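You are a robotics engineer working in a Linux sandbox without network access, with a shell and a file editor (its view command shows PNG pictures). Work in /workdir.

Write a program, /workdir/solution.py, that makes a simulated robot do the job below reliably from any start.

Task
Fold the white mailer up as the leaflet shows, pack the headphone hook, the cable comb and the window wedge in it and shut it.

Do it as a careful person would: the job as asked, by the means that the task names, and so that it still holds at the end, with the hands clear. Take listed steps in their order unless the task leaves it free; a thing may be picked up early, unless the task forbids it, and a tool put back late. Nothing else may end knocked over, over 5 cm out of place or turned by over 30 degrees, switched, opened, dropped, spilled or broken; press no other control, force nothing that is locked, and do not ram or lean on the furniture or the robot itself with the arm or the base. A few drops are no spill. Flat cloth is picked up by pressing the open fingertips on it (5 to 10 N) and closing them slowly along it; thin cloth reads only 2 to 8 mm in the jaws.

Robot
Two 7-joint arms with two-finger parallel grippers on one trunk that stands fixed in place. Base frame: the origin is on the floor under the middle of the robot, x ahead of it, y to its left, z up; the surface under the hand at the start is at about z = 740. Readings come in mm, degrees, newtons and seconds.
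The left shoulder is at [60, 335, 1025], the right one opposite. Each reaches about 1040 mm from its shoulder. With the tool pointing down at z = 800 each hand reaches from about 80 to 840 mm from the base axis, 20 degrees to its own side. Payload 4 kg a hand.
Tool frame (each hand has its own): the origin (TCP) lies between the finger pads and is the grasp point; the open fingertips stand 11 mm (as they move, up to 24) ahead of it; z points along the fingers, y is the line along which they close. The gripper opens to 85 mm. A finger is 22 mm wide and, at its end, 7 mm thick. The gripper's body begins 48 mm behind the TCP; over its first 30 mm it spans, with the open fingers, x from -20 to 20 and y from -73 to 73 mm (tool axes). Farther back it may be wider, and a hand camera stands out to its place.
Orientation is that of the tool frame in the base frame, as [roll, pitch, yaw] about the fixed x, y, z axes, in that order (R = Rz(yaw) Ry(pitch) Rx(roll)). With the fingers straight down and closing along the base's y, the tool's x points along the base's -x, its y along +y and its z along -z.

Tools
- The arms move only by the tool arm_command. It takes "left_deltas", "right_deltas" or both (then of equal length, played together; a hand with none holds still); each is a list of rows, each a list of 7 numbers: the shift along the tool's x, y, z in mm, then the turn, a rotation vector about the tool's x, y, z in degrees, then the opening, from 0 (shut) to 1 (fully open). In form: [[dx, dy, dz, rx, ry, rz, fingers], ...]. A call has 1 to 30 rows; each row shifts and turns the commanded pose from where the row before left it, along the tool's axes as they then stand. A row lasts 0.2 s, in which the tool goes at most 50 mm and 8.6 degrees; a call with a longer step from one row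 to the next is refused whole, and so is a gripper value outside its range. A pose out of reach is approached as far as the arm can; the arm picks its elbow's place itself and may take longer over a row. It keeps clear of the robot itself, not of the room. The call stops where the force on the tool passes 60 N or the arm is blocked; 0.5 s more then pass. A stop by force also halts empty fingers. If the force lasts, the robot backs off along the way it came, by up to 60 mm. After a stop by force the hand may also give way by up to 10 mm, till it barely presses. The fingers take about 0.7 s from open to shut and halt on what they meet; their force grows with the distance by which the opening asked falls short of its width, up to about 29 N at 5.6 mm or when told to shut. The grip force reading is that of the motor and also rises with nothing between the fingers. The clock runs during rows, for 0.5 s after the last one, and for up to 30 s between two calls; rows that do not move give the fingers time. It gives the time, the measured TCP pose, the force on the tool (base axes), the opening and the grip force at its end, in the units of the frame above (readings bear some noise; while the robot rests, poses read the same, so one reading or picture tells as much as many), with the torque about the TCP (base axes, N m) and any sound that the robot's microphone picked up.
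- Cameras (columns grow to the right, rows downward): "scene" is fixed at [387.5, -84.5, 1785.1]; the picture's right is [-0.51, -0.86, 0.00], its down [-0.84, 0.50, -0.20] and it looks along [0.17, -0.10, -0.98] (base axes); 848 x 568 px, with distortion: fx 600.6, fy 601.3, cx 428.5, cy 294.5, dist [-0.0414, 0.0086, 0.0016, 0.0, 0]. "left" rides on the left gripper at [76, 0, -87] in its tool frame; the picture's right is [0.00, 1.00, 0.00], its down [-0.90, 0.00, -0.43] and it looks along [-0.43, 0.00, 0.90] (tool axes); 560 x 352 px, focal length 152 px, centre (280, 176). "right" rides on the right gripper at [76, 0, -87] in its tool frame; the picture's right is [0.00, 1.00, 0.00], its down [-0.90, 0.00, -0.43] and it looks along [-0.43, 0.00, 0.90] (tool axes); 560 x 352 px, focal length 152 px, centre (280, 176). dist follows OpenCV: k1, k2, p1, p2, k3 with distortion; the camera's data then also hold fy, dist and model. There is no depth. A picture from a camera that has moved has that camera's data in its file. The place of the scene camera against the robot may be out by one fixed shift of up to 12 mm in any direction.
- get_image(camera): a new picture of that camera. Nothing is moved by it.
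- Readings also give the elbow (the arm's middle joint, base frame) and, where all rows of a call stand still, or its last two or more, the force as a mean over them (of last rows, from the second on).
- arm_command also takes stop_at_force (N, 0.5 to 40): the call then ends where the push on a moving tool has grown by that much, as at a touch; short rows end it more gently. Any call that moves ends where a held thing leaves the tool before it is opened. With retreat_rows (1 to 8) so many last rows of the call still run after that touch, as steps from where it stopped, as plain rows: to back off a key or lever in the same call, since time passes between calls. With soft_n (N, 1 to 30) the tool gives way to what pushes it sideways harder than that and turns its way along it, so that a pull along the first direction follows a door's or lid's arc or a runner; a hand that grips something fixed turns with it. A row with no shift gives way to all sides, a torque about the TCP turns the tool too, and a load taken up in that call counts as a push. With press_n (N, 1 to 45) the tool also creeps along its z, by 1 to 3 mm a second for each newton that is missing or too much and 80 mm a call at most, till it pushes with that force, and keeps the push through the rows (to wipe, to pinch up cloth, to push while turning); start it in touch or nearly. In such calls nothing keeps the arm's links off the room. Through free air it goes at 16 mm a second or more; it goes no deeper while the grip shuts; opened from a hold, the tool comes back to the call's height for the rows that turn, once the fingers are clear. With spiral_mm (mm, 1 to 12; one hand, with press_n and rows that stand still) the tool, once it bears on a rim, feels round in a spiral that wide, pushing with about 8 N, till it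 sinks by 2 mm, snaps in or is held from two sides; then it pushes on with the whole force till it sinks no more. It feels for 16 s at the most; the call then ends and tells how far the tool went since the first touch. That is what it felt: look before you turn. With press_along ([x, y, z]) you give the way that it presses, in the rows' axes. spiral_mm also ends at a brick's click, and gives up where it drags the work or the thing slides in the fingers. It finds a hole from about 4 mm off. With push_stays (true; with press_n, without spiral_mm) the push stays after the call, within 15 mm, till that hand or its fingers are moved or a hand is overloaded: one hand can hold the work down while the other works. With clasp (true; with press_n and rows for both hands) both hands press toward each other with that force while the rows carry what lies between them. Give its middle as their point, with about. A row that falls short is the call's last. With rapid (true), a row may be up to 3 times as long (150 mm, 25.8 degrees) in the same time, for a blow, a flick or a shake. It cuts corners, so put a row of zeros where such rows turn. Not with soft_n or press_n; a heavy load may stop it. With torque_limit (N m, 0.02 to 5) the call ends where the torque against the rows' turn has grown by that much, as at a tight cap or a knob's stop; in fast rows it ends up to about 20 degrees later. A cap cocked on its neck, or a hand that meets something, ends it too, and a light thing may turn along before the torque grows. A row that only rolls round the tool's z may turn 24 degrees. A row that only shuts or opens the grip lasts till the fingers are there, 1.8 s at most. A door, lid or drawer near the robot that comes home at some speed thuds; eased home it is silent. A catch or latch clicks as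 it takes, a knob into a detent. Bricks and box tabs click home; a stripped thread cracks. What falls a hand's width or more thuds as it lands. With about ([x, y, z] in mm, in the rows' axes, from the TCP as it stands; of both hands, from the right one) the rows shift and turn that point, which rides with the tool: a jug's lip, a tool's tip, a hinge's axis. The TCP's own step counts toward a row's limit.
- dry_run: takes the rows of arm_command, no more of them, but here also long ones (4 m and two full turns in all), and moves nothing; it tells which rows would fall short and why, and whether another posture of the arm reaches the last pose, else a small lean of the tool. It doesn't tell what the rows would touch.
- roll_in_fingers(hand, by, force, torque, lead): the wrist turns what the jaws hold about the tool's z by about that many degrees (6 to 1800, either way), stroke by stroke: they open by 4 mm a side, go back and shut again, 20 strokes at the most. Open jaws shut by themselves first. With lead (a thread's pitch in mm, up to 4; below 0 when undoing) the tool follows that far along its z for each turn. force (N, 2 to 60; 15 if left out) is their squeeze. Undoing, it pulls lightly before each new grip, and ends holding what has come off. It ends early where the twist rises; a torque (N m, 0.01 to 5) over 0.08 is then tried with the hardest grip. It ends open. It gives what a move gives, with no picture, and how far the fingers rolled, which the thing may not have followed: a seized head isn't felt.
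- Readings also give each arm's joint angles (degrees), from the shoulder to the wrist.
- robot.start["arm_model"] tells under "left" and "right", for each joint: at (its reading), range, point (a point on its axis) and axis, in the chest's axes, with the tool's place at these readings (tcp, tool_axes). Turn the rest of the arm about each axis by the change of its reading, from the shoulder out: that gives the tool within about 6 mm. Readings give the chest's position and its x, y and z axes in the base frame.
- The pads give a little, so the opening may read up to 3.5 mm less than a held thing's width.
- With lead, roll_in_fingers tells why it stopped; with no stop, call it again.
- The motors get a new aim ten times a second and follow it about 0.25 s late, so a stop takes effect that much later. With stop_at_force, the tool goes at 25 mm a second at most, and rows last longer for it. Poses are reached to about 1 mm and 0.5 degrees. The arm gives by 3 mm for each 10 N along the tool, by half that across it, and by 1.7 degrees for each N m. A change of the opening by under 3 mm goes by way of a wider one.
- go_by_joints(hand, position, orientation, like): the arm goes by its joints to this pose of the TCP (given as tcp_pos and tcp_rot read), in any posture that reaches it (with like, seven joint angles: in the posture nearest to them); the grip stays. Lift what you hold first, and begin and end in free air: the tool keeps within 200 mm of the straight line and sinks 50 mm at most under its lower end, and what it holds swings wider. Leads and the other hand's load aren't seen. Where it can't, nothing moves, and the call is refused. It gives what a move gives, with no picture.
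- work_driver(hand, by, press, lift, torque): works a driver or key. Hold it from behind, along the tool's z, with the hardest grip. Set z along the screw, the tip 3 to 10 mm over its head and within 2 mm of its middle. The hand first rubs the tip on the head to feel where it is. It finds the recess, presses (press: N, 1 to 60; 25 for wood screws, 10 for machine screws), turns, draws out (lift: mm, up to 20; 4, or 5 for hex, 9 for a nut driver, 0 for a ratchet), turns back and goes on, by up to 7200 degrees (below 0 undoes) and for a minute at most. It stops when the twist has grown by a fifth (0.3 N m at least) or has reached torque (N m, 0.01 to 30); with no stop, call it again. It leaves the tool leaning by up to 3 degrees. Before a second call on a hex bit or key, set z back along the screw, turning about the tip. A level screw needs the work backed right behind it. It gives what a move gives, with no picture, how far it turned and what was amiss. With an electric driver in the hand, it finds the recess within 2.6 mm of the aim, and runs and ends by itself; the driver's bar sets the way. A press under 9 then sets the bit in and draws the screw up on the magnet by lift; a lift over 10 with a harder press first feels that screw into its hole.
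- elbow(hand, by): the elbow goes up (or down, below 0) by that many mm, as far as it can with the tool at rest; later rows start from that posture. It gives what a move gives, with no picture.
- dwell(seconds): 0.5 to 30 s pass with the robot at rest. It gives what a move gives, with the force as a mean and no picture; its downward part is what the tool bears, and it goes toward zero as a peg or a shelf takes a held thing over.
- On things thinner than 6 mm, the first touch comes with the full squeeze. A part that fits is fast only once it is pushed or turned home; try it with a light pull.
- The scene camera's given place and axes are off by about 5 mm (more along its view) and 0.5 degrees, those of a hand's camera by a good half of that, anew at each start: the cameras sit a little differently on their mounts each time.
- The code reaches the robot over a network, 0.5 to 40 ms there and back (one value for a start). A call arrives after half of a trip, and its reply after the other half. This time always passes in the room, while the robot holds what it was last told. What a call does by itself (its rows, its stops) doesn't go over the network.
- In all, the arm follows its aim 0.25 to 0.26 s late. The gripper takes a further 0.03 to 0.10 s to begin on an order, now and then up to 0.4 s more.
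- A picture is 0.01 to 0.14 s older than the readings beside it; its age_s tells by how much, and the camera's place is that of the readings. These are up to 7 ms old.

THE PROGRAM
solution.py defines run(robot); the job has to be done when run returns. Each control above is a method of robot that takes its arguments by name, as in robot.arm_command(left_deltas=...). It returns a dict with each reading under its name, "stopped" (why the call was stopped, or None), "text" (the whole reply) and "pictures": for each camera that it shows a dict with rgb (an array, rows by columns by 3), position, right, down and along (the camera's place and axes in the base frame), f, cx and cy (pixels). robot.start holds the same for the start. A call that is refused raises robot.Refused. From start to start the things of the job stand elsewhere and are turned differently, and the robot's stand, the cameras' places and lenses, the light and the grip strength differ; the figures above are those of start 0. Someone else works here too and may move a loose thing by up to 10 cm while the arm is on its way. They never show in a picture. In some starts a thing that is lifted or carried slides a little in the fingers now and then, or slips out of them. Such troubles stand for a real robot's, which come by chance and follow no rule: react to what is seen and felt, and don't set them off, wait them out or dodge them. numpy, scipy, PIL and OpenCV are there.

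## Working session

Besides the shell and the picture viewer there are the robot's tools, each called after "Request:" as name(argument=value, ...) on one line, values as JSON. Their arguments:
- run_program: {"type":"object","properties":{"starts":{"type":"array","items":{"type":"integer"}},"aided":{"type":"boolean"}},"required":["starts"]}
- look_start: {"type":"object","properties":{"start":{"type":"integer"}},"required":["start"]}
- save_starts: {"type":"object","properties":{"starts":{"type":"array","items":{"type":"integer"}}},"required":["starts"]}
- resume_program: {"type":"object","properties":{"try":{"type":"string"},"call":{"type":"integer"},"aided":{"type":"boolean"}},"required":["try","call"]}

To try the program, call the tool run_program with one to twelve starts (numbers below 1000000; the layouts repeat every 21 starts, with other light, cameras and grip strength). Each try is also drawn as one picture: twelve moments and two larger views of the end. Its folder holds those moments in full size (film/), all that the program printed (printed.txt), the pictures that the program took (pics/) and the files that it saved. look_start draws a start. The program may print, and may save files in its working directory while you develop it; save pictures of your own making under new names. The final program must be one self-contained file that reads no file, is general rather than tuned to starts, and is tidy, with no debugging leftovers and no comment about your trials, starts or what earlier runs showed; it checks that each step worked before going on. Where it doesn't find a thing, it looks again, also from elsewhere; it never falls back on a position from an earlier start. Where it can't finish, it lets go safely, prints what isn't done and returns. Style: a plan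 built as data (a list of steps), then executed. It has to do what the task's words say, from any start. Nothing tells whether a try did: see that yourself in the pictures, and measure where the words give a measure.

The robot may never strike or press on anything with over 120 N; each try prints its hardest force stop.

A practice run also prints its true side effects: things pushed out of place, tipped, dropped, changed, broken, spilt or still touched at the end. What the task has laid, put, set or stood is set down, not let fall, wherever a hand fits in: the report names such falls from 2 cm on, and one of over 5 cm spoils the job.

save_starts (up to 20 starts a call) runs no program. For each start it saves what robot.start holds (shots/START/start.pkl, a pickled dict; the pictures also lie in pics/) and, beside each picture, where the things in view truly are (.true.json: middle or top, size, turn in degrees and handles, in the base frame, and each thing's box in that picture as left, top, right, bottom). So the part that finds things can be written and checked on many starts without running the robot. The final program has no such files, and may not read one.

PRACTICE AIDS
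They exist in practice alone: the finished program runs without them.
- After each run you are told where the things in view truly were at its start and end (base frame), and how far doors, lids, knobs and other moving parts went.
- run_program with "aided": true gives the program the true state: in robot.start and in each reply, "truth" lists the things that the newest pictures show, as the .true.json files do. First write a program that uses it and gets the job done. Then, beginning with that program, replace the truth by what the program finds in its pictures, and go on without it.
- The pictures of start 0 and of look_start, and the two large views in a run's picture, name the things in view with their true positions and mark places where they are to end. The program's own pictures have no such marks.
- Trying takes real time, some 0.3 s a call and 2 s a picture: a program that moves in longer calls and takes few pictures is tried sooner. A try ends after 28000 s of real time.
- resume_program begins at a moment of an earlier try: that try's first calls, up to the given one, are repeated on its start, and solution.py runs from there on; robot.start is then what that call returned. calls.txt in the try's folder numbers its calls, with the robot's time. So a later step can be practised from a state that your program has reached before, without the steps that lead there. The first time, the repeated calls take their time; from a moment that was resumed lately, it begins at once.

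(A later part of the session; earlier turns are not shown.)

```bash
cd /workdir; cat src/fold.py
```

```text
# ---------------------------------------------------------------- finding and turning the blank
def named(panel, side):
    return f"{panel} {'R' if side > 0 else 'L'}"


def ready(b, side, gap=0.0):
    """A pose beside the mailer from which the hand's camera sees it."""
    return b.pose((side * 215, -75, 170), down(-side * U - V, side * 15, -10), gap)


def upright(b, side, place, heading, gap=WIDEST):
    """The pose with the fingertips at this place in the base frame and the camera turned inward by `heading`."""
    return vec(*place) + Z * tip_ahead(gap), down(vec(-cos(heading), side * sin(heading), 0)), gap


def fit_blank(b, views, least, search=()):
    """Fit the flat blank, and how the cameras sit, to these pictures."""
    state = b.state()
    for reach, step, turn in search:
        state = b.eyes.try_places(views, state, reach, step, turn)
    spread = np.r_[20, 20, 5, np.full(len(CREASES), 0.01)]
    state = b.eyes.refine(views, state, spread, (12, 8, 5, 3, 2, 1.5, 1.5), calibrate=True)
    if b.eyes.quality(views, state) < least:
        b.eyes = Eyes(TABLE)
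        raise Trouble('the blank is not seen clearly')
    b.believe(state)


def find_mailer(b):
    """Find the blank, then look at it from three sides to learn how the cameras sit."""
    for hand in HANDS:
        b.arms.untwist(hand)
    if b.attempt:
        b.travel({s: upright(b, s, (420 + 50 * b.attempt, -s * (560 - 100 * b.attempt), TABLE + 260), 60) for s in b.hands})
    fit_blank(b, b.views(), 0.6, ((270, 30, 180), (32, 8, 12)))
    (x, y, _), views = b.origin + b.axes @ V * 50, []
    for heading in (0, 90, 180):
        b.travel({s: upright(b, s, (min(x + 70 * cos(heading), 620), y - s * (135 + 40 * sin(heading)), TABLE + 110), heading)
                  for s in b.hands})
        views += b.views()
    fit_blank(b, views, 0.72)
    b.look()


def drag(b, middle, pivot):
    """Both hands press lightly on the card and turn it one stroke toward facing the robot, with `pivot` toward `middle`."""
    turn = np.clip((-90 - b.state()[2] + 180) % 360 - 180, -56, 56)
    start, spoke = b.origin + b.axes @ pivot, rot(Z, -turn / 2) @ -V * 95

    def pose(side, share, height):
        R = down(vec(-cos(30), side * sin(30), 0), np.interp(start[0], [610, 710], [0, -20]), -side * 15)
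        tip = start + share * (middle - start) + rot(Z, share * turn) @ spoke * side + Z * height
        return tip - R @ Z * tip_ahead(0), R, 0.0

    b.travel({side: pose(side, 0, 110) for side in b.hands})
    b.move({side: [pose(side, 0, 12)] for side in b.hands}, free=True)
    for side in b.hands:
        b.move({side: [b.shifted(side, -Z * 14)]}, step=3, stop_at_force=3)
    depth = {side: b.tip(side)[2] - 2.5 for side in b.hands}
    b.move({side: [pose(side, share, depth[side]) for share in np.linspace(0, 1, 9)] for side in b.hands}, step=12)
    b.move({side: [pose(side, 1, 25), pose(side, 1, 110)] for side in b.hands}, free=True)
    views = b.views()
    b.believe(b.eyes.try_places(views, b.eyes.try_places(views, b.state() + np.r_[0, 0, turn / 2, np.zeros(len(CREASES))],
                                                         120, 20, 50), 24, 8, 10))
    b.look()


def turn_blank(b):
    """Turn the blank till its lid points away from the robot."""
    pivot = vec(0, 45, 0)
    middle = np.clip(b.origin + b.axes @ pivot - vec(45, 0, 0), (480, -40, TABLE), (560, 40, TABLE))
    for _ in range(14):
        if faces_robot(b, 33):
            return stand_back(b)
        drag(b, middle, pivot)
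    raise Trouble('the blank does not turn')


# ---------------------------------------------------------------- the front and back walls
CORNER = (-11, 0, 0)


def farther_side(b):
    """The side whose hand has farther to go to the front wall."""
    return -1 if (b.origin - b.axes @ V * 120)[1] < 0 else 1


def lift_front(b, s):
    """One hand holds the floor down. The other pushes against the front wall's edge and so takes it up by friction."""
    u, lifter, holder = s * 28, down(-V, 0, 1), down(V, -s * 22, 2)
    b.travel({-s: b.pose((-s * 40, 30, 110), holder), s: b.pose((s * 70, -115, 110), lifter)})
    b.move({-s: [b.pose((u, 18, 50), holder), b.pose((u, 18, 14), holder)],
            s: [b.pose((u, -116, 40), lifter), b.pose((u, -105, 11), lifter, at=CORNER)]}, free=True)
    if b.look() > 7:
        raise Trouble('the mailer has moved')
    b.hold_down(-s, 28, 8)
    b.touch_down(s)
    low = b.tip(s, CORNER)[2] - 3.0
    b.move({s: [b.shifted(s, Z * 3), b.shifted(s, (0, -24, 3)), b.pose((u, -129, low), lifter, at=CORNER)]}, step=12)
    if not b.move({s: [b.shifted(s, V * 20)]}, step=2, stop_at_force=4):
        raise Trouble('the front edge is not felt')
    b.push(s, [b.shifted(s, V * min(row, 4)) for row in range(1, 9)], 16, V)
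    edge = b.tip(s, CORNER)[1]
    for start, end in ((0, 21), (21, 48)):
        b.push(s, [b.shifted(s, 63 * vec(0, cos(start) - cos(a), sin(a) - sin(start))) for a in span(start, end, 3)], 16, V)
        if b.tip(s, CORNER)[1] > edge + 63 * (1 - cos(end)) + 9:
            break
    b.move({s: [b.shifted(s, (0, -28, -2)), b.shifted(s, (0, -54, -8))]}, free=True)
    b.move({-s: [b.shifted(-s, (0, 5, 26)), b.pose((u, 40, 20), holder)]}, free=True)
    b.look({'front': 20})
    b.check({'front': 12})


def fold_front(b, over=144):
    """Fold the front wall far past upright and hold it there, so that it springs back to about upright."""
    s = farther_side(b)
    u, wedge, holder = s * 28, down(-V, 0, -20), down(V, -s * 22, 2)

    def path(angles, slack=0):
        tips = [spot({'front': a}, 'front', u, -102.4) if a >= 70 else
                spot({'front': a}, 'front', u, -119.4) - 17 * vec(0, -sin(20), cos(20)) for a in angles]
        return [b.pose(np.maximum(tip - V * slack, (-999, -999, 10.5)), wedge, at=CORNER) for tip in tips]

    if b.angles['front'] < 12:
        lift_front(b, s)
    else:
        b.travel({-s: b.pose((-s * 40, 40, 110), holder), s: b.pose((s * 70, -140, 110), wedge)})
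        b.move({-s: [b.pose((u, 40, 50), holder)], s: [b.pose((u, -140, 50), wedge)]}, free=True)
    b.move({-s: [b.pose((u, 40, 14), holder)], s: path([15], 14)}, free=True)
    b.hold_down(-s)
    b.move({s: path(span(20, over, 9))})
    b.robot.dwell(seconds=6)
    b.move({s: path(span(over, 90, 12)) + path([80], 14)})
    b.move({-s: [b.shifted(-s, (0, 0, 25)), b.shifted(-s, (-s * 58, -10, 100))],
            s: [b.shifted(s, (0, -10, 25)), b.shifted(s, (s * 120, -10, 80))]}, free=True)
    b.look({'front': 80})


def grip_front(b, side, lean=27, u=42):
    """The hand takes the front wall between its fingers and sets it upright."""
    def astride_front(gap, z=26):
        return b.pose((side * u, np.interp(gap, [12, 66], [-56.4, -66]), z), down(-side * U, side * lean), gap)

    b.travel({side: astride_front(66, 100), -side: ready(b, -side)})
    b.approach(side, [astride_front(66)])
    b.move({side: [astride_front(gap) for gap in (50, 34, 20, 8, 0, 0)]})
    if b.arms.gap(b.hands[side]) < CARD / 2:
        raise Trouble('the front wall is not in the fingers')
    b.angles['front'] = 90


def release_front(b, side):
    axes = b.axes.T @ b.arms.aim[b.hands[side]][1]
    b.move({side: [b.shifted(side, Z * 3, 14), b.shifted(side, Z * 8, 36), b.shifted(side, Z * 8 - axes @ Z * 70, 36)]}, free=True)
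    b.angles['front'] = min(b.angles['front'], 82)


def parked(b, side):
    return upright(b, side, (450, -side * 330, TABLE + 190), 45)


def faces_robot(b, within):
    return b.axes[1, 0] < -cos(within)


def stand_back(b):
    b.travel({side: (ready if faces_robot(b, 45) else parked)(b, side) for side in b.hands})
    for side, hand in b.hands.items():
        if b.arms.twisted(hand):
            b.travel({side: parked(b, side)})
            b.arms.untwist(hand)
        b.arms.lift_elbow(hand, 1385)


def carried(b, side, turn, pivot, shift=(0, 0, 0)):
    """The hand's pose after a turn about a point and a shift, both in the mailer's frame."""
    p, R, gap = b.arms.aim[b.hands[side]]
    turn, pivot = b.axes @ turn @ b.axes.T, b.origin + b.axes @ vec(*pivot)
    return pivot + turn @ (p - pivot) + b.axes @ vec(*shift), turn @ R, gap


def slide(b, x):
    """Held by its front wall, the mailer is slid till it stands square before the robot, at this distance."""
    turn = -90 - b.state()[2]
    shift = b.axes.T @ (vec(x, np.clip(b.origin[1], -15, 15), TABLE) - b.origin)
    if abs(turn) > 3 or np.linalg.norm(shift) > 8:
        b.move({side: [carried(b, side, rot(Z, f * turn), (0, 0, 0), f * shift) for f in np.linspace(0, 1, 8)]
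                for side in b.hands}, step=20)
        b.origin, b.axes = b.origin + b.axes @ shift, rot(Z, turn) @ b.axes
    b.look()


def under_lid(b, angle, bend=0.0, shift=(0, 0, 0)):
    """The right hand's shut fingers bear on the lid from the side. They roll with it, so the wing stays on their flat side."""
    turn = np.interp(angle, [8, 90], [90, 0])
    axes = down(-V * cos(turn) - U * sin(turn), np.interp(angle, [45, 90], [62, 55]), np.interp(angle, [20, 60], [-5, 5]))
    return b.pose(against({'back': angle, 'lid': bend}, 'lid', 68, 163, axes) + vec(*shift), axes)


def behind_tuck(b, angle, bend=0.0, shift=(0, 0, 0)):
    """They bear on the tuck flap, clear of the wing; well past upright they slide down to the back wall."""
    axes = down(V, np.interp(angle, [45, 105, 150], [55, 40, 30]), np.interp(angle, [45, 105, 150], [-20, 15, 10]))
    u, v = np.interp(angle, [105, 140], [60, 35]), np.interp(angle, [105, 144], [250, 114])
    panel = 'tuck' if v > 232 else 'lid' if v > 124 else 'back'
    return b.pose(against({'back': angle, 'lid': bend}, panel, u, v, axes) + vec(*shift), axes)


def lift_back(b, up_to=92):
    """One hand tilts the blank by its front wall, so that the other gets under the lid and can bend the back wall up."""
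    axes, holder, tilt = down(-U, 62, -5), down(-V, -25, -12), 17 + 2 * b.attempt
    grip_front(b, -1, 8, -10)
    slide(b, np.clip(530, b.origin[0] - 70, b.origin[0] - (0 if b.attempt else 10) - 40 * abs(b.axes[0, 0])))
    b.travel({1: b.pose((200, 130, 110), axes)})
    b.move({-1: [carried(b, -1, rot(-V, a), (-160, 0, 0)) for a in span(6, tilt, 7)], 1: [b.pose((175, 160, 70), axes)]})
    b.peek('tilted')
    b.move({1: [b.pose((140, 162, 52), axes), b.pose((66, 165, 17), axes)]}, step=25)
    b.move({-1: [carried(b, -1, rot(V, tilt - 10), (-160, 0, 0))]}, step=10)
    release_front(b, -1)
    b.move({-1: [b.pose((-30, 5, 125), holder), b.pose((-30, 5, 40), holder)]})
    b.move({-1: [b.pose((-30, 5, 10), holder)]}, step=8)
    b.hold_down(-1, 22)
    b.look({'front': (60, 84), 'back': (0, 36), 'lid': (-6, 12), 'wing R': (0, 36)})
    b.move({1: [under_lid(b, a, 6) for a in span(20, up_to, 8)]})
    b.robot.dwell(seconds=2)
    b.peek('back up')
    b.move({1: [under_lid(b, a) for a in span(up_to, 32, 12)]})
    b.move({-1: [b.shifted(-1, (0, 0, 25)), b.shifted(-1, (-90, -10, 110))],
            1: [under_lid(b, 32, 0, (45, 0, 12)), under_lid(b, 32, 0, (105, 0, 55))]}, free=True)
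    b.look({'back': 46, 'front': (60, 84), 'wing R': (0, 36)})
    b.check({'back': 36})


def reach_behind_tuck(b):
    """Bring the right hand's fingers round the wing to where they are to push the tuck flap. Returns the angle for that place."""
    first = min(b.angles['back'] + b.angles['lid'] * 0.7 - 7, 70)
    b.travel({1: behind_tuck(b, first, 0, (130, -20, 40))})
    b.move({1: [behind_tuck(b, first, 0, (70, 0, 20)), behind_tuck(b, first)]}, free=True)
    return first


def fold_back(b, over=154):
    """Fold the back wall, with the lid, far past upright and hold it there."""
    holder = down(U, -48, 0)
    if b.angles['back'] > 76:
        return
    if b.angles['back'] < 36:
        lift_back(b)
    b.travel({-1: b.pose((-165, -4, 110), holder, WIDEST)})
    b.move({-1: [b.pose((-160, -4, 20), holder, WIDEST)]}, free=True)
    b.hold_down(-1, 31)
    first = reach_behind_tuck(b)
    b.move({1: [behind_tuck(b, a, np.interp(a, [first, first + 20, 105, 140], [0, 10, 10, 0])) for a in span(first, over, 5)]})
    b.robot.dwell(seconds=8)
    b.peek('back over')
    b.move({1: [behind_tuck(b, a) for a in span(over, 72, 8)]})
    b.move({-1: [b.shifted(-1, (0, 0, 25)), b.shifted(-1, (-20, -20, 130))],
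            1: [b.shifted(1, (80, 0, 25)), b.shifted(1, (140, -60, 25))]}, step=48, free=True)
    stand_back(b)
    b.look({'back': 84, 'front': (60, 84), 'wing R': (-30, 36), 'back ear L': (-36, 24), 'back ear R': (-36, 24)})


def make_room(b, nearest=520):
    """Once the lid is off the table, the mailer is kept square and where both hands work best."""
    def astray():
        skew = abs(b.axes[0, 0])
        return not nearest + 130 * skew < b.origin[0] < 600 or abs(b.origin[1]) > 38 or skew > sin(6)

    if astray():
        grip_front(b, 1)
        slide(b, WORK_PLACE[0])
        release_front(b, 1)
        stand_back(b)
        b.look()
        if astray():
            raise Trouble('the mailer has not followed the hand')


def right_back_wall(b):
    """Push the back wall upright by the tuck flap."""
    first = reach_behind_tuck(b)
    b.move({1: [behind_tuck(b, a, 3) for a in span(first, 90, 6)]})
    b.peek('righted')
    b.move({1: [behind_tuck(b, 72), behind_tuck(b, 72, 0, (80, 0, 25)), behind_tuck(b, 72, 0, (140, -60, 25))]}, step=48, free=True)
    b.travel({1: ready(b, 1)})
    b.look({'back': 86})


# ---------------------------------------------------------------- the ears
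# For each ear, by its angle: the height of the push, the camera's turn toward the middle, the lean along u and v.
EAR_SWEEPS = {'back ear': ([0, 40, 80, 160], [28, 24, 20, 20], [30] * 4, [57, 57, 52, 36], [18, 6, -18, -24]),
              'front ear': ([0, 60, 110, 150], [24, 22, 22, 22], [17, 6, 0, 0], [32, 32, 32, 28], [-28, -20, -10, 0])}


def spread_walls(b, s):
    """The open hand presses on the floor; its knuckles keep the front and back walls, and so the wings, leaning outward."""
    axes = down(-s * U, s * 22)
    b.travel({s: b.pose((s * 45, -25, 115), axes, 80), -s: ready(b, -s)})
    b.move({s: [b.pose((s * 45, 4, 95), axes, 80), b.pose((s * 45, 4, 16), axes, 80)]}, step=25, free=True)
    b.hold_down(s, 16)
    b.angles['front'] = min(b.angles['front'], 72)
    b.look({'back': 66})


def ear_pose(b, s, ear, angle, shift=(0, 0, 0)):
    height, turn, lean_u, lean_v = (np.interp(angle, EAR_SWEEPS[ear][0], row) for row in EAR_SWEEPS[ear][1:])
    axes = down(-V * cos(turn) - s * U * sin(turn), s * lean_u, lean_v)
    name, v = named(ear, s), (56.4 + height) * (1 if ear == 'back ear' else -1)
    tip = against({**b.angles, name: angle}, name, s * (90 + np.interp(angle, [0, 60], [42, 38])), v, axes)
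    return b.pose(tip + vec(*shift), axes)


def fold_ears(b, s, over=160):
    """Sweep both ears of one side far in, so that they spring back to about square."""
    make_room(b, 546)
    spread_walls(b, -s)
    ears = [(ear, back) for ear, back in (('back ear', 1), ('front ear', -1)) if b.angles[named(ear, s)] < 72]
    for ear, back in ears:
        first = min(0, b.angles[named(ear, s)])
        b.move({s: [ear_pose(b, s, ear, first, shift) for shift in
                    ((s * 75, back * 10, 60), (s * 30, back * 16, 5), (0, back * 14, 0))]}, free=True)
        b.move({s: [ear_pose(b, s, ear, a) for a in span(first, over, 12)]})
        b.robot.dwell(seconds=2)
        b.move({s: [ear_pose(b, s, ear, a) for a in span(over, 80, 20)]})
        b.move({s: [ear_pose(b, s, ear, 80, (s * 45, 0, 35))]}, free=True)
    b.move({s: [b.shifted(s, (s * 20, 0, 70))]}, free=True)
    b.move({-s: [b.shifted(-s, shift) for shift in (Z * 20, (-s * 10, -4, 85), (-s * 20, -35, 115))]}, free=True)
    b.travel({s: b.pose((s * 200, -50, 80), down(V - s * U / 2)), -s: ready(b, -s)})
    b.look({'front': (60, 84), **{named(ear, s): 89 for ear, _ in ears}})
    stand_back(b)


# ---------------------------------------------------------------- the side walls
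def side_angles(s, outer, bend=0.0):
    top = np.interp(bend, [0, 30, 90, 140, 180], [0, 15, 63, 50, 65])
    return {named('outer', s): outer, named('top', s): top, named('inner', s): bend - top}


def hold_front(b, s):
    """The hand grips the front wall and presses the mailer on the table by it."""
    grip_front(b, s)
    slide(b, max(b.origin[0], 535))
    b.move({s: [b.shifted(s, -Z * 5)]})


def hold_side(b, s):
    """The hand grips a finished side wall and keeps the lid back with its body."""
    axes = down(-V)
    b.travel({s: b.pose((s * 90.3, -20, 110), axes, 34), -s: ready(b, -s)})
    b.move({s: [b.pose((s * 90.3, -10, 76), axes, 34)]}, free=True)
    b.approach(s, [b.pose((s * 90.3, 0, 36), axes, 34)])
    b.move({s: [b.pose((s * 90.3, 29, 32), axes, gap) for gap in (30, 0, 0)]}, step=10)
    b.look()


def release_side(b, s):
    b.move({s: [b.shifted(s, gap=34), b.shifted(s, (0, -15, 15), 34), b.shifted(s, (0, -40, 65), 34)]}, free=True)


def pincer(b, s, inner_tip, lean, gap):
    """The open hand astride a side wall, given by the inner finger's tip."""
    return b.pose(inner_tip + s * gap / 2 * vec(cos(lean), 0, -s * sin(lean)), down(-V, s * lean, -6), gap)


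def astride(b, s, bend):
    """One finger bears on the inner wall, the other keeps the outer wall upright."""
    lean = np.interp(bend, [52, 90, 135, 172], [25, 22, 14, 0])
    tip = spot(side_angles(s, 90, bend), named('inner', s), s * 209, 2, -np.interp(bend, [52, 100], [3, 0]))
    return pincer(b, s, tip, lean, max(0, np.interp(bend, [52, 100], [116, 96]) - s * tip[0]) / cos(lean))


def under_side(b, s, outer, bend):
    """The shut fingers bear on the inner wall's outer face."""
    turn, lean, back = (np.interp(bend, [16, 52], ends) for ends in ([90, 0], [55, 25], [0, -6]))
    axes = down(-V * cos(turn) - s * U * sin(turn), s * lean, back)
    return b.pose(against(side_angles(s, outer, bend), named('inner', s), s * 206, 0, axes), axes)


def raise_side(b, s):
    """The shut fingers get under a side wall and push it upright. If it lies flat, the other hand tilts the mailer for that."""
    if b.angles[named('outer', s)] < 30:
        axes, pressing = down(-s * U, s * 55, 0), b.shifted(-s)
        b.travel({s: b.pose((s * 275, -28, 100), axes)})
        b.move({-s: [b.shifted(-s, Z * 5)]})
        b.move({-s: [carried(b, -s, rot(-s * V, 9 * f), (-s * 42, 0, 0), Z * f * (38 + 4 * b.attempt)) for f in (0.33, 0.67, 1)],
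                s: [b.pose((s * 270, -28, 55), axes), b.pose((s * 262, -28, 13), axes)]}, step=20)
        b.peek('tilted')
        b.move({s: [b.pose((s * 204, -28, 14), axes)]}, step=20)
        b.move({-s: [pressing], s: [under_side(b, s, 16, 8)]}, step=8)
        b.move({s: [under_side(b, s, a, 14) for a in span(20, 90, 8)]})
    else:
        p, R, gap = under_side(b, s, 24, 0)
        b.travel({s: (p + b.axes @ vec(s * 70, 0, 25), R, gap)})
        b.move({s: [(p, R, gap)]}, free=True)
        b.move({s: [under_side(b, s, a, np.interp(a, [45, 65], [0, 14])) for a in span(32, 90, 8)]})
    b.angles.update({named('top', s): 7, named('inner', s): 7})
    b.look({named('outer', s): 90})
    b.check({named('outer', s): 70})


def lean_side(b, s):
    """Raise a side wall and leave it leaning, so that a finger gets under it later."""
    hold_front(b, -s)
    raise_side(b, s)
    b.move({s: [under_side(b, s, 70, 5), under_side(b, s, 40, 0)]})
    b.move({s: [b.shifted(s, (s * 45, 0, 10)), b.shifted(s, (s * 55, -50, 70)), ready(b, s)]}, free=True)
    release_front(b, -s)
    stand_back(b)
    b.angles.update(side_angles(s, 48))
    b.look({'front': (60, 84), named('outer', s): (0, 80)})


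def bend_inner(b, s):
    """From pushing the raised side wall, the hand opens astride it and bends the inner wall down."""
    b.move({s: [under_side(b, s, 90, a) for a in span(16, 52, 4)]})
    b.move({s: [astride(b, s, 52)] * 2}, step=8)
    b.move({s: [astride(b, s, a) for a in span(59, 140, 7)]})
    b.peek('half down')


def leave_inner(b, s):
    """Open the hand wide and let the bent side wall spring back."""
    b.move({s: [astride(b, s, 115), pincer(b, s, vec(s * 48, 0, 75), 20, 80), pincer(b, s, vec(s * 85, 0, 125), 25, 80)]}, step=12)
    b.move({s: [b.shifted(s, (s * 50, -20, 30)), ready(b, s)]}, free=True)
    b.angles.update(side_angles(s, 50, 100))
    b.look({named('outer', s): (20, 92), named('inner', s): (-50, 120)})


def roll_side(b, s):
    """The open hand pushes a side wall whose inner wall is already bent upright, and bends that down."""
    def pushing(outer):
        lean, gap = np.interp(outer, [45, 90], [55, 20]), np.interp(outer, [45, 90], [80, 56])
        tip = spot(side_angles(s, outer), named('outer', s), s * 135, 0, -1)
        return pincer(b, s, tip - s * gap * vec(cos(lean), 0, -s * sin(lean)), lean, gap)

    p, R, gap = pushing(45)
    b.travel({s: (p + b.axes @ vec(s * 60, 0, 40), R, gap)})
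    b.move({s: [(p + b.axes @ vec(s * 30, 0, 0), R, gap)]}, free=True)
    b.move({s: [pushing(a) for a in span(45, 90, 8)]}, step=15)
    b.move({s: [astride(b, s, a) for a in span(105, 140, 7)]})
    b.peek('half down')


def latch_side(b, s):
    """The fingers squeeze the doubled wall shut low down. Then the hand leans back and its palm presses the tabs home.
    Till they click, the grip is eased now and then, since its friction takes up part of the push."""
    def on_wall(v, z, gap, lean_u=0, lean_v=-6):
        return b.pose((s * 90.3, v, z), down(-V, s * lean_u, lean_v), gap)

    b.move({s: [astride(b, s, 146), astride(b, s, 152), pincer(b, s, vec(s * 67, 2, 11), 0, 29)]}, step=6)
    b.move({s: [pincer(b, s, vec(s * 72, 2, 11), 0, 24), pincer(b, s, vec(s * 78, 2, 11), 0, 17)]}, step=4)
    for rocking in ((0, 0, 0), (-8, 0, 5, 0, 0), (-10, 0, 6, 0, 0)):
        b.move({s: [on_wall(2, 12, 0, lean) for lean in rocking]})
        b.peek('squeezed')
        if b.arms.gap(b.hands[s]) > 13.5:
            continue
        b.move({s: [on_wall(2, 12, 13), on_wall(8, 24, 13), on_wall(41, 22, 13, 0, -33)]}, step=8)
        b.move({s: [on_wall(41, 12, 13, 0, -33), on_wall(41, 12, 6, 0, -33)]}, step=5)
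        for newtons in (24, 35, 41, 45):
            b.push(s, [b.shifted(s)] * 8, newtons, -Z, push_stays=True)
            if newtons > 30 and b.arms.clicks < 2:
                b.move({s: [b.shifted(s, gap=12)] * 2})
                b.move({s: [b.shifted(s, gap=6)] * 2})
            if newtons > 30 and b.arms.clicks >= 2:
                break
        b.move({s: [b.shifted(s, gap=30)] * 2})
        b.move({s: [b.pose((s * 90.3, 33, 30), down(-V, 0, -33), 30)]}, step=8, free=True)
        if b.arms.clicks >= 2:
            b.angles.update({named(panel, s): 90 for panel in ('outer', 'top', 'inner')})
            return release_side(b, s)
        b.move({s: [on_wall(2, 26, 30), on_wall(2, 12, 26)]}, step=8)
    leave_inner(b, s)
    raise Trouble('the tabs have not clicked')


def close_side(b, s):
    """Raise a side wall, roll its inner wall over the ears and latch it. The first one needs the back wall set upright midway."""
    first, outer = b.angles[named('top', -s)] < 60, named('outer', s)
    if b.angles[outer] < 75:
        b.arms.clicks = 0
    if b.arms.clicks >= 2:
        return
    (hold_front if first else hold_side)(b, -s)
    bent = b.angles[named('top', s)] + b.angles[named('inner', s)] > 70
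    if not bent:
        raise_side(b, s)
        bend_inner(b, s)
        if first:
            b.robot.dwell(seconds=3)
            leave_inner(b, s)
    if first:
        right_back_wall(b)
    if first or bent:
        roll_side(b, s)
    latch_side(b, s)
    (release_front if first else release_side)(b, -s)
    stand_back(b)
    b.angles['front'] = 88
    b.look({outer: (40, 92)})
```

```bash
cd /workdir; cat src/geo.py src/arms.py src/bench.py src/main.py
```

```text
"""Fold the mailer, pack three things in it and shut it. The steps are listed in PLAN, near the end."""
import re

import numpy as np
import cv2
from scipy.ndimage import map_coordinates
from scipy.spatial.transform import Rotation as Rot

# ---------------------------------------------------------------- geometry
# The mailer's own frame: u to its right, v toward the lid, z up from the table.
U, V, Z = np.eye(3)
CARD = 3.0


def vec(*a):
    return np.array(a, float)


def sin(a):
    return np.sin(np.radians(a))


def cos(a):
    return np.cos(np.radians(a))


def unit(v):
    return np.asarray(v, float) / np.linalg.norm(v)


def rot(axis, degrees):
    return cv2.Rodrigues(unit(axis) * np.radians(degrees))[0]


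def span(a, b, step):
    return np.linspace(a, b, max(2, int(np.ceil(abs(b - a) / step)) + 1))


def down(camera, lean_u=0.0, lean_v=0.0):
    """Tool axes: fingers down, camera toward `camera`, wrist leaning by so many degrees along u and v."""
    x = unit(camera)
    axes = np.stack([x, np.cross(-Z, x), -Z], 1)
    return rot(-U, lean_v) @ rot(V, lean_u) @ axes


def both_halves(half):
    return half + [(-u, v) for u, v in half[::-1]]


def panel_table():
    """name: (parent, flat direction away from the crease, distance of the crease, flat outline)."""
    table = {
        'floor': (None, V, 0, both_halves([(93.2, -56.4), (93.2, 56.4)])),
        'front': ('floor', -V, 56.4, both_halves([(2, -109.6), (7, -112.4), (10, -119.4), (90, -119.4), (90, -56.4)])),
        'back': ('floor', V, 56.4, both_halves([(90, 56.4), (90, 119.4)])),
        'lid': ('back', V, 119.4, both_halves([(82, 119.4), (82, 228.7)])),
        'tuck': ('lid', V, 228.7, both_halves([(77.5, 228.7), (77.5, 263), (74.5, 274.5), (66, 283), (54.5, 286)])),
    }
    ear = [(90, 59), (138, 59), (142, 63), (142, 102), (118, 116.4), (90, 118.4)]
    wing = [(82, 122.5), (93, 125), (103, 130.5), (113, 138.5), (123, 150.5), (136, 169.5), (136, 203.5), (82, 222.5)]
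    for side, s in (('R', 1), ('L', -1)):
        for name, parent, crease, outline in (
                ('front ear', 'front', 90, [(u, -v) for u, v in ear]),
                ('back ear', 'back', 90, ear),
                ('outer', 'floor', 93.2, [(93.2, -58), (156.2, -58), (156.2, 58), (93.2, 58)]),
                ('top', 'outer ' + side, 156.2, [(156.2, -54), (163.1, -54), (163.1, 54), (156.2, 54)]),
                ('inner', 'top ' + side, 163.1, [(163.1, -54), (224.5, -51), (224.5, 51), (163.1, 54)]),
                ('wing', 'lid', 82, wing)):
            table[f'{name} {side}'] = (parent, s * U, crease, [(s * u, v) for u, v in outline])
    return {k: (p, out, d, np.array(o, float)) for k, (p, out, d, o) in table.items()}


PANELS = panel_table()


def placements(angles):
    """For each panel the rotation and shift that carry its flat points to where the angles put them."""
    placed = {'floor': (np.eye(3), np.zeros(3))}
    for name, (parent, out, crease, _) in PANELS.items():
        if parent:
            turn, pivot = rot((out[1], -out[0], 0), angles.get(name, 0.0)), out * crease + Z * CARD / 2
            R, t = placed[parent]
            placed[name] = (R @ turn, R @ (pivot - turn @ pivot) + t)
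    return placed


def spot(angles, panel, u, v, z=0.0):
    """Where the point (u, v, z) of the flat blank is; z = 0 is the face that ends up outside."""
    R, t = placements(angles)[panel]
    return R @ vec(u, v, z) + t


def tip_ahead(gap):
    """How far the fingertips stand ahead of the TCP at this opening (mm)."""
    return np.sqrt(57.5 ** 2 - (gap / 2 - 5.7) ** 2) - 33.0


def finger_points(gap):
    """Points on the fingers' outline, in tool axes, from the middle between the fingertips."""
    depth = np.arange(0, 57, 2.0)
    thick = np.interp(depth, [0, 2, 4, 19, 20, 47, 56], [3.5, 6, 6.5, 6.5, 14, 31, 36])
    wide = np.where(depth < 40, 11, 19.5)
    return np.array([(a * w, b * (gap / 2 + c * t), -d) for d, t, w in zip(depth, thick, wide)
                     for a in (-1, -0.5, 0, 0.5, 1) for b in (-1, 1) for c in (0, 0.5, 1)])


def against(angles, panel, u, v, axes):
    """Where the shut fingertips are when they bear on the panel's outer face near its flat point (u, v)."""
    R, t = placements(angles)[panel]
    points = finger_points(0) @ axes.T @ R + vec(u, v, 0)
    outline = PANELS[panel][3].astype(np.float32)
    over = [p[2] for p in points if cv2.pointPolygonTest(outline, (p[0], p[1]), False) >= 0]
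    return R @ vec(u, v, -max(over)) + t


# ---------------------------------------------------------------- moving the hands
HANDS = ('left', 'right')
WIDEST = 85.0
POSTURE = {'left': [-5, 25, -40, 82, 16, 80, 140], 'right': [-30, 33, -68, 87, 30, 82, 140]}


class Trouble(Exception):
    """A step did not go as planned."""


def turn_between(a, b):
    return Rot.from_matrix(a.T @ b).as_rotvec()


def wrist(hand, pose):
    """Where the wrist is at this pose, from the shoulder."""
    return pose[0] - 308 * pose[1] @ Z - SHOULDERS[hand]


def within_reach(hand, pose):
    """The nearest pose at which the elbow is neither quite straight nor quite shut."""
    arm = wrist(hand, pose)
    return pose[0] - arm + unit(arm) * np.clip(np.linalg.norm(arm), 257, 726), *pose[1:]


class Arms:
    """Both hands. A pose is (TCP position, tool axes, gap) in the base frame."""

    def __init__(self, robot):
        self.robot, self.reply = robot, robot.start
        self.aim = {}
        for hand in HANDS:
            gap = self.gap(hand)
            self.aim[hand] = (*self.measured(hand), 0.0 if gap < 4 else min(gap, WIDEST))
        self.settled, self.clicks = dict.fromkeys(HANDS, 1), 0

    def measured(self, hand):
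        return (vec(*self.reply[hand + '_tcp_pos']),
                Rot.from_euler('xyz', self.reply[hand + '_tcp_rot'], degrees=True).as_matrix())

    def gap(self, hand):
        return self.reply[hand + '_gripper_width']

    def force(self, hand):
        return vec(*self.reply[hand + '_contact_force'])

    def cut_into_rows(self, paths, step):
        """The same number of short steps for each hand, through its poses."""
        rows, at = {hand: [] for hand in paths}, dict(self.aim)
        for i in range(max(map(len, paths.values()))):
            goal = {hand: path[min(i, len(path) - 1)] for hand, path in paths.items()}
            turns = {hand: turn_between(at[hand][1], goal[hand][1]) for hand in paths}
            count = max(1, *(int(np.ceil(max(np.linalg.norm(goal[hand][0] - at[hand][0]) / step,
                                             np.degrees(np.linalg.norm(turns[hand])) / 8.4))) for hand in paths))
            for hand in paths:
                (p, R, gap), (q, _, new_gap) = at[hand], goal[hand]
                rows[hand] += [(p + f * (q - p), R @ Rot.from_rotvec(f * turns[hand]).as_matrix(),
                                gap + f * (new_gap - gap)) for f in np.arange(1, count + 1) / count]
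            at.update(goal)
        return rows

    def move(self, paths, step=40, free=False, laden=False, **options):
        """Take hands through lists of poses, through `free` air or not. Returns whether a touch ended the move.
        Unless a hand is `laden`, card may spring from between its fingers and the move goes on."""
        if free:
            paths = {hand: [within_reach(hand, pose) for pose in path] for hand, path in paths.items()}
        rows = self.cut_into_rows(paths, step)
        while any(rows.values()):
            self.reply = self.robot.arm_command(**{hand + '_deltas': self.deltas(hand, rows[hand][:30]) for hand in rows}, **options)
            text, stopped = self.reply['text'], self.reply['stopped']
            short = 'out of reach' in text
            self.clicks += text.count('click')
            named_row = re.search(r'row (\d+)', text) if stopped or short else None
            done = int(named_row.group(1)) if named_row else 30
            for hand in rows:
                self.aim[hand] = rows[hand][:max(1, done)][-1]
                if stopped or short or 'press_n' in options:
                    self.take_over(hand, pressing=not (stopped or short))
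            if short:
                raise Trouble('a pose is out of reach')
            if stopped and (laden or 'left the tool' not in text):
                if 'stop_at_force' in options:
                    return True
                raise Trouble(f'the move has stopped: {stopped}')
            if stopped:
                rows = self.cut_into_rows({hand: rows[hand][min(done, len(rows[hand]) - 1):] for hand in rows}, step)
            else:
                rows = {hand: rows[hand][30:] for hand in rows}
        if free:
            for hand in paths:
                self.trim(hand)
        return False

    def deltas(self, hand, path):
        poses = [self.aim[hand], *path]
        return [[*map(float, R.T @ (q - p)), *map(float, np.degrees(turn_between(R, Q))), gap / WIDEST]
                for (p, R, _), (q, Q, gap) in zip(poses, poses[1:])]

    def reaches(self, hand, path):
        return 'fall short' not in self.robot.dry_run(**{hand + '_deltas': self.deltas(hand, path)})['text']

    def take_over(self, hand, pressing):
        """The robot has moved its aim by itself: infer it from the pose and the force."""
        p, R = self.measured(hand)
        give = R @ ((R.T @ self.force(hand)) * vec(0.6, 0.6, 0.3)) if pressing else 0
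        self.aim[hand] = (p - give, self.aim[hand][1] if pressing else R, self.aim[hand][2])
        self.settled[hand] = 0

    def trim(self, hand):
        """In free air the hand stands at its aim, give or take the servo's error."""
        self.settled[hand] += 1
        share = max(0.25, 1 / self.settled[hand])
        (p, R), (q, Q, gap) = self.measured(hand), self.aim[hand]
        self.aim[hand] = (q + share * (p - q), Q @ Rot.from_rotvec(share * turn_between(Q, R)).as_matrix(), gap)

    def twisted(self, hand):
        return min(self.reply[hand + '_joint angles'][5:]) < 0

    def untwist(self, hand):
        """Put the arm in its posture with the elbow out and the wrist free to turn inward."""
        if self.twisted(hand):
            self.reply = self.robot.go_by_joints(hand=hand, position=self.reply[hand + '_tcp_pos'],
                                                 orientation=self.reply[hand + '_tcp_rot'], like=POSTURE[hand])
            self.take_over(hand, pressing=False)

    def lift_elbow(self, hand, height):
        sunk = height - self.reply[hand + '_elbow'][2]
        if sunk > 45:
            self.reply = self.robot.elbow(hand=hand, by=float(sunk))

    def swing(self, hand, goal):
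        """Poses up to the goal that turn about the vertical the way the wrist allows."""
        sense = 1 if hand == 'right' else -1

        def heading_and_lean(R):
            axis = np.cross(-Z, R[:, 2])
            lean = axis * np.arccos(np.clip(-R[2, 2], -1, 1)) / max(np.linalg.norm(axis), 1e-9)
            x = Rot.from_rotvec(-lean).apply(R[:, 0])
            return (sense * np.degrees(np.arctan2(x[1], -x[0])) + 70) % 360 - 70, lean

        (p, R, _), (q, Q, gap) = self.aim[hand], goal
        (a, lean_a), (b, lean_b) = heading_and_lean(R), heading_and_lean(Q)
        poses = []
        for f in np.linspace(0, 1, 7)[1:] if abs(b - a) > 100 else [1.0]:
            heading = sense * (a + f * (b - a))
            lean = Rot.from_rotvec(lean_a + f * (lean_b - lean_a)).as_matrix()
            poses.append((p + f * (q - p), lean @ down(vec(-cos(heading), sin(heading), 0)), gap))
        return poses


# ---------------------------------------------------------------- the hands and the eyes at the mailer
TABLE = 740.0
WORK_PLACE = vec(556, 0, TABLE)


class Bench:
    """The hands, named by the side of the mailer that they work on (+1, -1) and moved in its frame."""

    def __init__(self, robot):
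        self.robot, self.arms, self.eyes = robot, Arms(robot), Eyes(TABLE)
        self.hands, self.things, self.attempt, self.carrier = {1: 'right', -1: 'left'}, {}, 0, None
        self.believe(np.r_[WORK_PLACE[:2], -90, np.zeros(len(CREASES))])

    def believe(self, state):
        self.origin, self.axes = vec(*state[:2], TABLE), rot(Z, state[2])
        self.angles = dict(zip(CREASES, state[3:]))

    def state(self):
        return np.r_[self.origin[:2], np.degrees(np.arctan2(self.axes[1, 0], self.axes[0, 0])), list(self.angles.values())]

    def views(self, cameras=CAMERAS):
        return [View(name, {**self.arms.reply, 'pictures': self.robot.get_image(camera=name)['pictures']}, self.eyes.mounts[name])
                for name in cameras]

    def look(self, changes=()):
        """Fit the model to new pictures and return how far the mailer was from where it was thought to be.
        For each crease that may have moved, `changes` has the angle expected or the range to search."""
        limits, before = {}, self.state()
        for name, change in dict(changes).items():
            limits[name] = change
            if np.ndim(change) == 0:
                limits[name] = min(self.angles[name], change) - 10, max(self.angles[name], change) + 10
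                self.angles[name] = change
        back, lid = self.angles['back'], self.angles['lid']
        if back > 10:
            limits = {'back': (back - 24, min(96, back + 24)), 'lid': (lid - 30, lid + 21), **limits}
        views = self.views()
        state = self.eyes.follow(views, self.state(), limits)
        if self.eyes.quality(views, state) < 0.18:
            raise Trouble('the mailer is not seen where it should be')
        self.believe(state)
        return np.linalg.norm((state - before)[:3] * (1, 1, 2))

    def check(self, least):
        """These creases must be folded at least so far."""
        for name, angle in least.items():
            if self.angles[name] < angle:
                raise Trouble(f'the {name} panel stands at only {self.angles[name]:.0f} degrees')

    def pose(self, tip, axes, gap=0.0, at=(0, 0, 0)):
        """The pose that puts the fingertips' middle, or the point `at` from it in tool axes, at `tip`."""
        R = self.axes @ axes
        return self.origin + self.axes @ vec(*tip) - R @ (Z * tip_ahead(gap) + vec(*at)), R, gap

    def shifted(self, side, shift=(0, 0, 0), gap=None):
        p, R, old_gap = self.arms.aim[self.hands[side]]
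        return p + self.axes @ vec(*shift), R, old_gap if gap is None else gap

    def tip(self, side, at=(0, 0, 0)):
        hand = self.hands[side]
        p, R = self.arms.measured(hand)
        return self.axes.T @ (p + R @ (Z * tip_ahead(self.arms.gap(hand)) + vec(*at)) - self.origin)

    def force(self, side):
        return self.axes.T @ self.arms.force(self.hands[side])

    def move(self, paths, **options):
        return self.arms.move({self.hands[side]: path for side, path in paths.items()}, **options)

    def travel(self, goals):
        self.move({side: self.arms.swing(self.hands[side], goal) for side, goal in goals.items()}, step=48, free=True)

    def push(self, side, path, newtons, direction, **options):
        """Follow a path while pushing along a direction with a steady force."""
        along = self.arms.aim[self.hands[side]][1].T @ self.axes @ unit(direction)
        self.move({side: path}, press_n=newtons, press_along=list(map(float, along)), **options)

    def approach(self, side, path, newtons=8):
        """Follow a path on which nothing should be met."""
        if self.move({side: path}, step=5, stop_at_force=newtons):
            raise Trouble('something is in the way of the fingers')

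    def touch_down(self, side, reach=16):
        if not self.move({side: [self.shifted(side, -Z * reach)]}, step=3, stop_at_force=4):
            raise Trouble('nothing is under the fingers')

    def hold_down(self, side, newtons=25, brace=None):
        """Press on the card and keep pressing. With `brace`, the drag along it is set to so many newtons toward the front."""
        self.push(side, [self.shifted(side)] * 6, newtons, -Z, push_stays=True)
        if brace is not None:
            shift = (self.force(side) - V * brace) * vec(0.55, 0.75, 0)
            self.push(side, [self.shifted(side, shift)] * 2, newtons, -Z, step=4, push_stays=True)


# ---------------------------------------------------------------- the plan
TRIES, TRIES_WITH_THINGS = 4, 10
# What is to be done, the function that does it with its arguments, and the least angles that it must leave the creases at.
PLAN = [
    ('find the mailer', find_mailer, (), {}),
    *((f'find the {name}', find, (name,), {}) for name in GRIPS),
    *((f'get the {name} out of the way', clear_away, (name,), {}) for name in GRIPS),
    ('turn the blank to face the robot', turn_blank, (), {}),
    ('fold the front wall up', fold_front, (), {'front': 60}),
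    ('fold the back wall up', fold_back, (), {'back': 66}),
    ('fold the right ears in', fold_ears, (1,), {'front ear R': 72, 'back ear R': 72}),
    ('fold the left ears in', fold_ears, (-1,), {'front ear L': 72, 'back ear L': 72}),
    ('raise the left wall', lean_side, (-1,), {'outer L': 32}),
    ('raise the right wall and roll it in', close_side, (1,), {'outer R': 80, 'inner R': 60}),
    ('roll the left wall in', close_side, (-1,), {'outer L': 80, 'inner L': 60}),
    *((f'pack the {name}', pack, (name,), {}) for name in GRIPS),
    ('fold the tuck flap', fold_tuck, (1,), {'tuck': 40}),
    ('fold the right wing', fold_wing, (1,), {'wing R': 80}),
    ('fold the left wing', fold_wing, (-1,), {'wing L': 80}),
    ('shut the lid', shut_lid, (-1,), {'lid': 82}),
]


def clear_hands(b):
    """Set down and let go of whatever is held, draw both hands out and stand back."""
    def lower():
        if b.carrier and holding(b, b.carrier):
            b.move({b.carrier: [b.shifted(b.carrier, -Z * max(1, b.tip(b.carrier)[2] - 3))]}, step=5, stop_at_force=3)

    def draw_out():
        b.move({side: [backed_off(b.shifted(side), 3, min(WIDEST, b.arms.gap(hand) + 30))] * 4 for side, hand in b.hands.items()})
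        b.move({side: [backed_off(b.shifted(side), 90 * (b.tip(side)[2] < 250))] for side in b.hands}, step=20, free=True)

    def rise():
        b.move({side: [b.shifted(side, Z * max(1, 130 - b.tip(side)[2]))] for side in b.hands}, free=True)

    for hand in HANDS:
        b.arms.take_over(hand, pressing=False)
    for action in (lower, draw_out, rise, lambda: stand_back(b)):
        try:
            action()
        except (Trouble, b.robot.Refused) as trouble:
            print('clearing the hands:', trouble)
    b.carrier = None


def carry_out(b, title, action, arguments, least):
    """Try a step till it is seen to have worked. Returns whether it has."""
    for b.attempt in range(TRIES_WITH_THINGS if action in (clear_away, pack) else TRIES):
        try:
            if b.attempt and action is not find_mailer:
                b.look({name: (-60 if 'wing' in name else -10, 104) for name in least})
            action(b, *arguments)
            b.check(least)
            return True
        except (Trouble, b.robot.Refused) as trouble:
            print(f'{title}: {trouble}')
            clear_hands(b)
    return False


def run(robot):
    bench = Bench(robot)
    for done, step in enumerate(PLAN):
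        if not carry_out(bench, *step):
            print('Not done:', '; '.join(title for title, *_ in PLAN[done:]))
            return
    print('The mailer is folded, packed and shut.')
```

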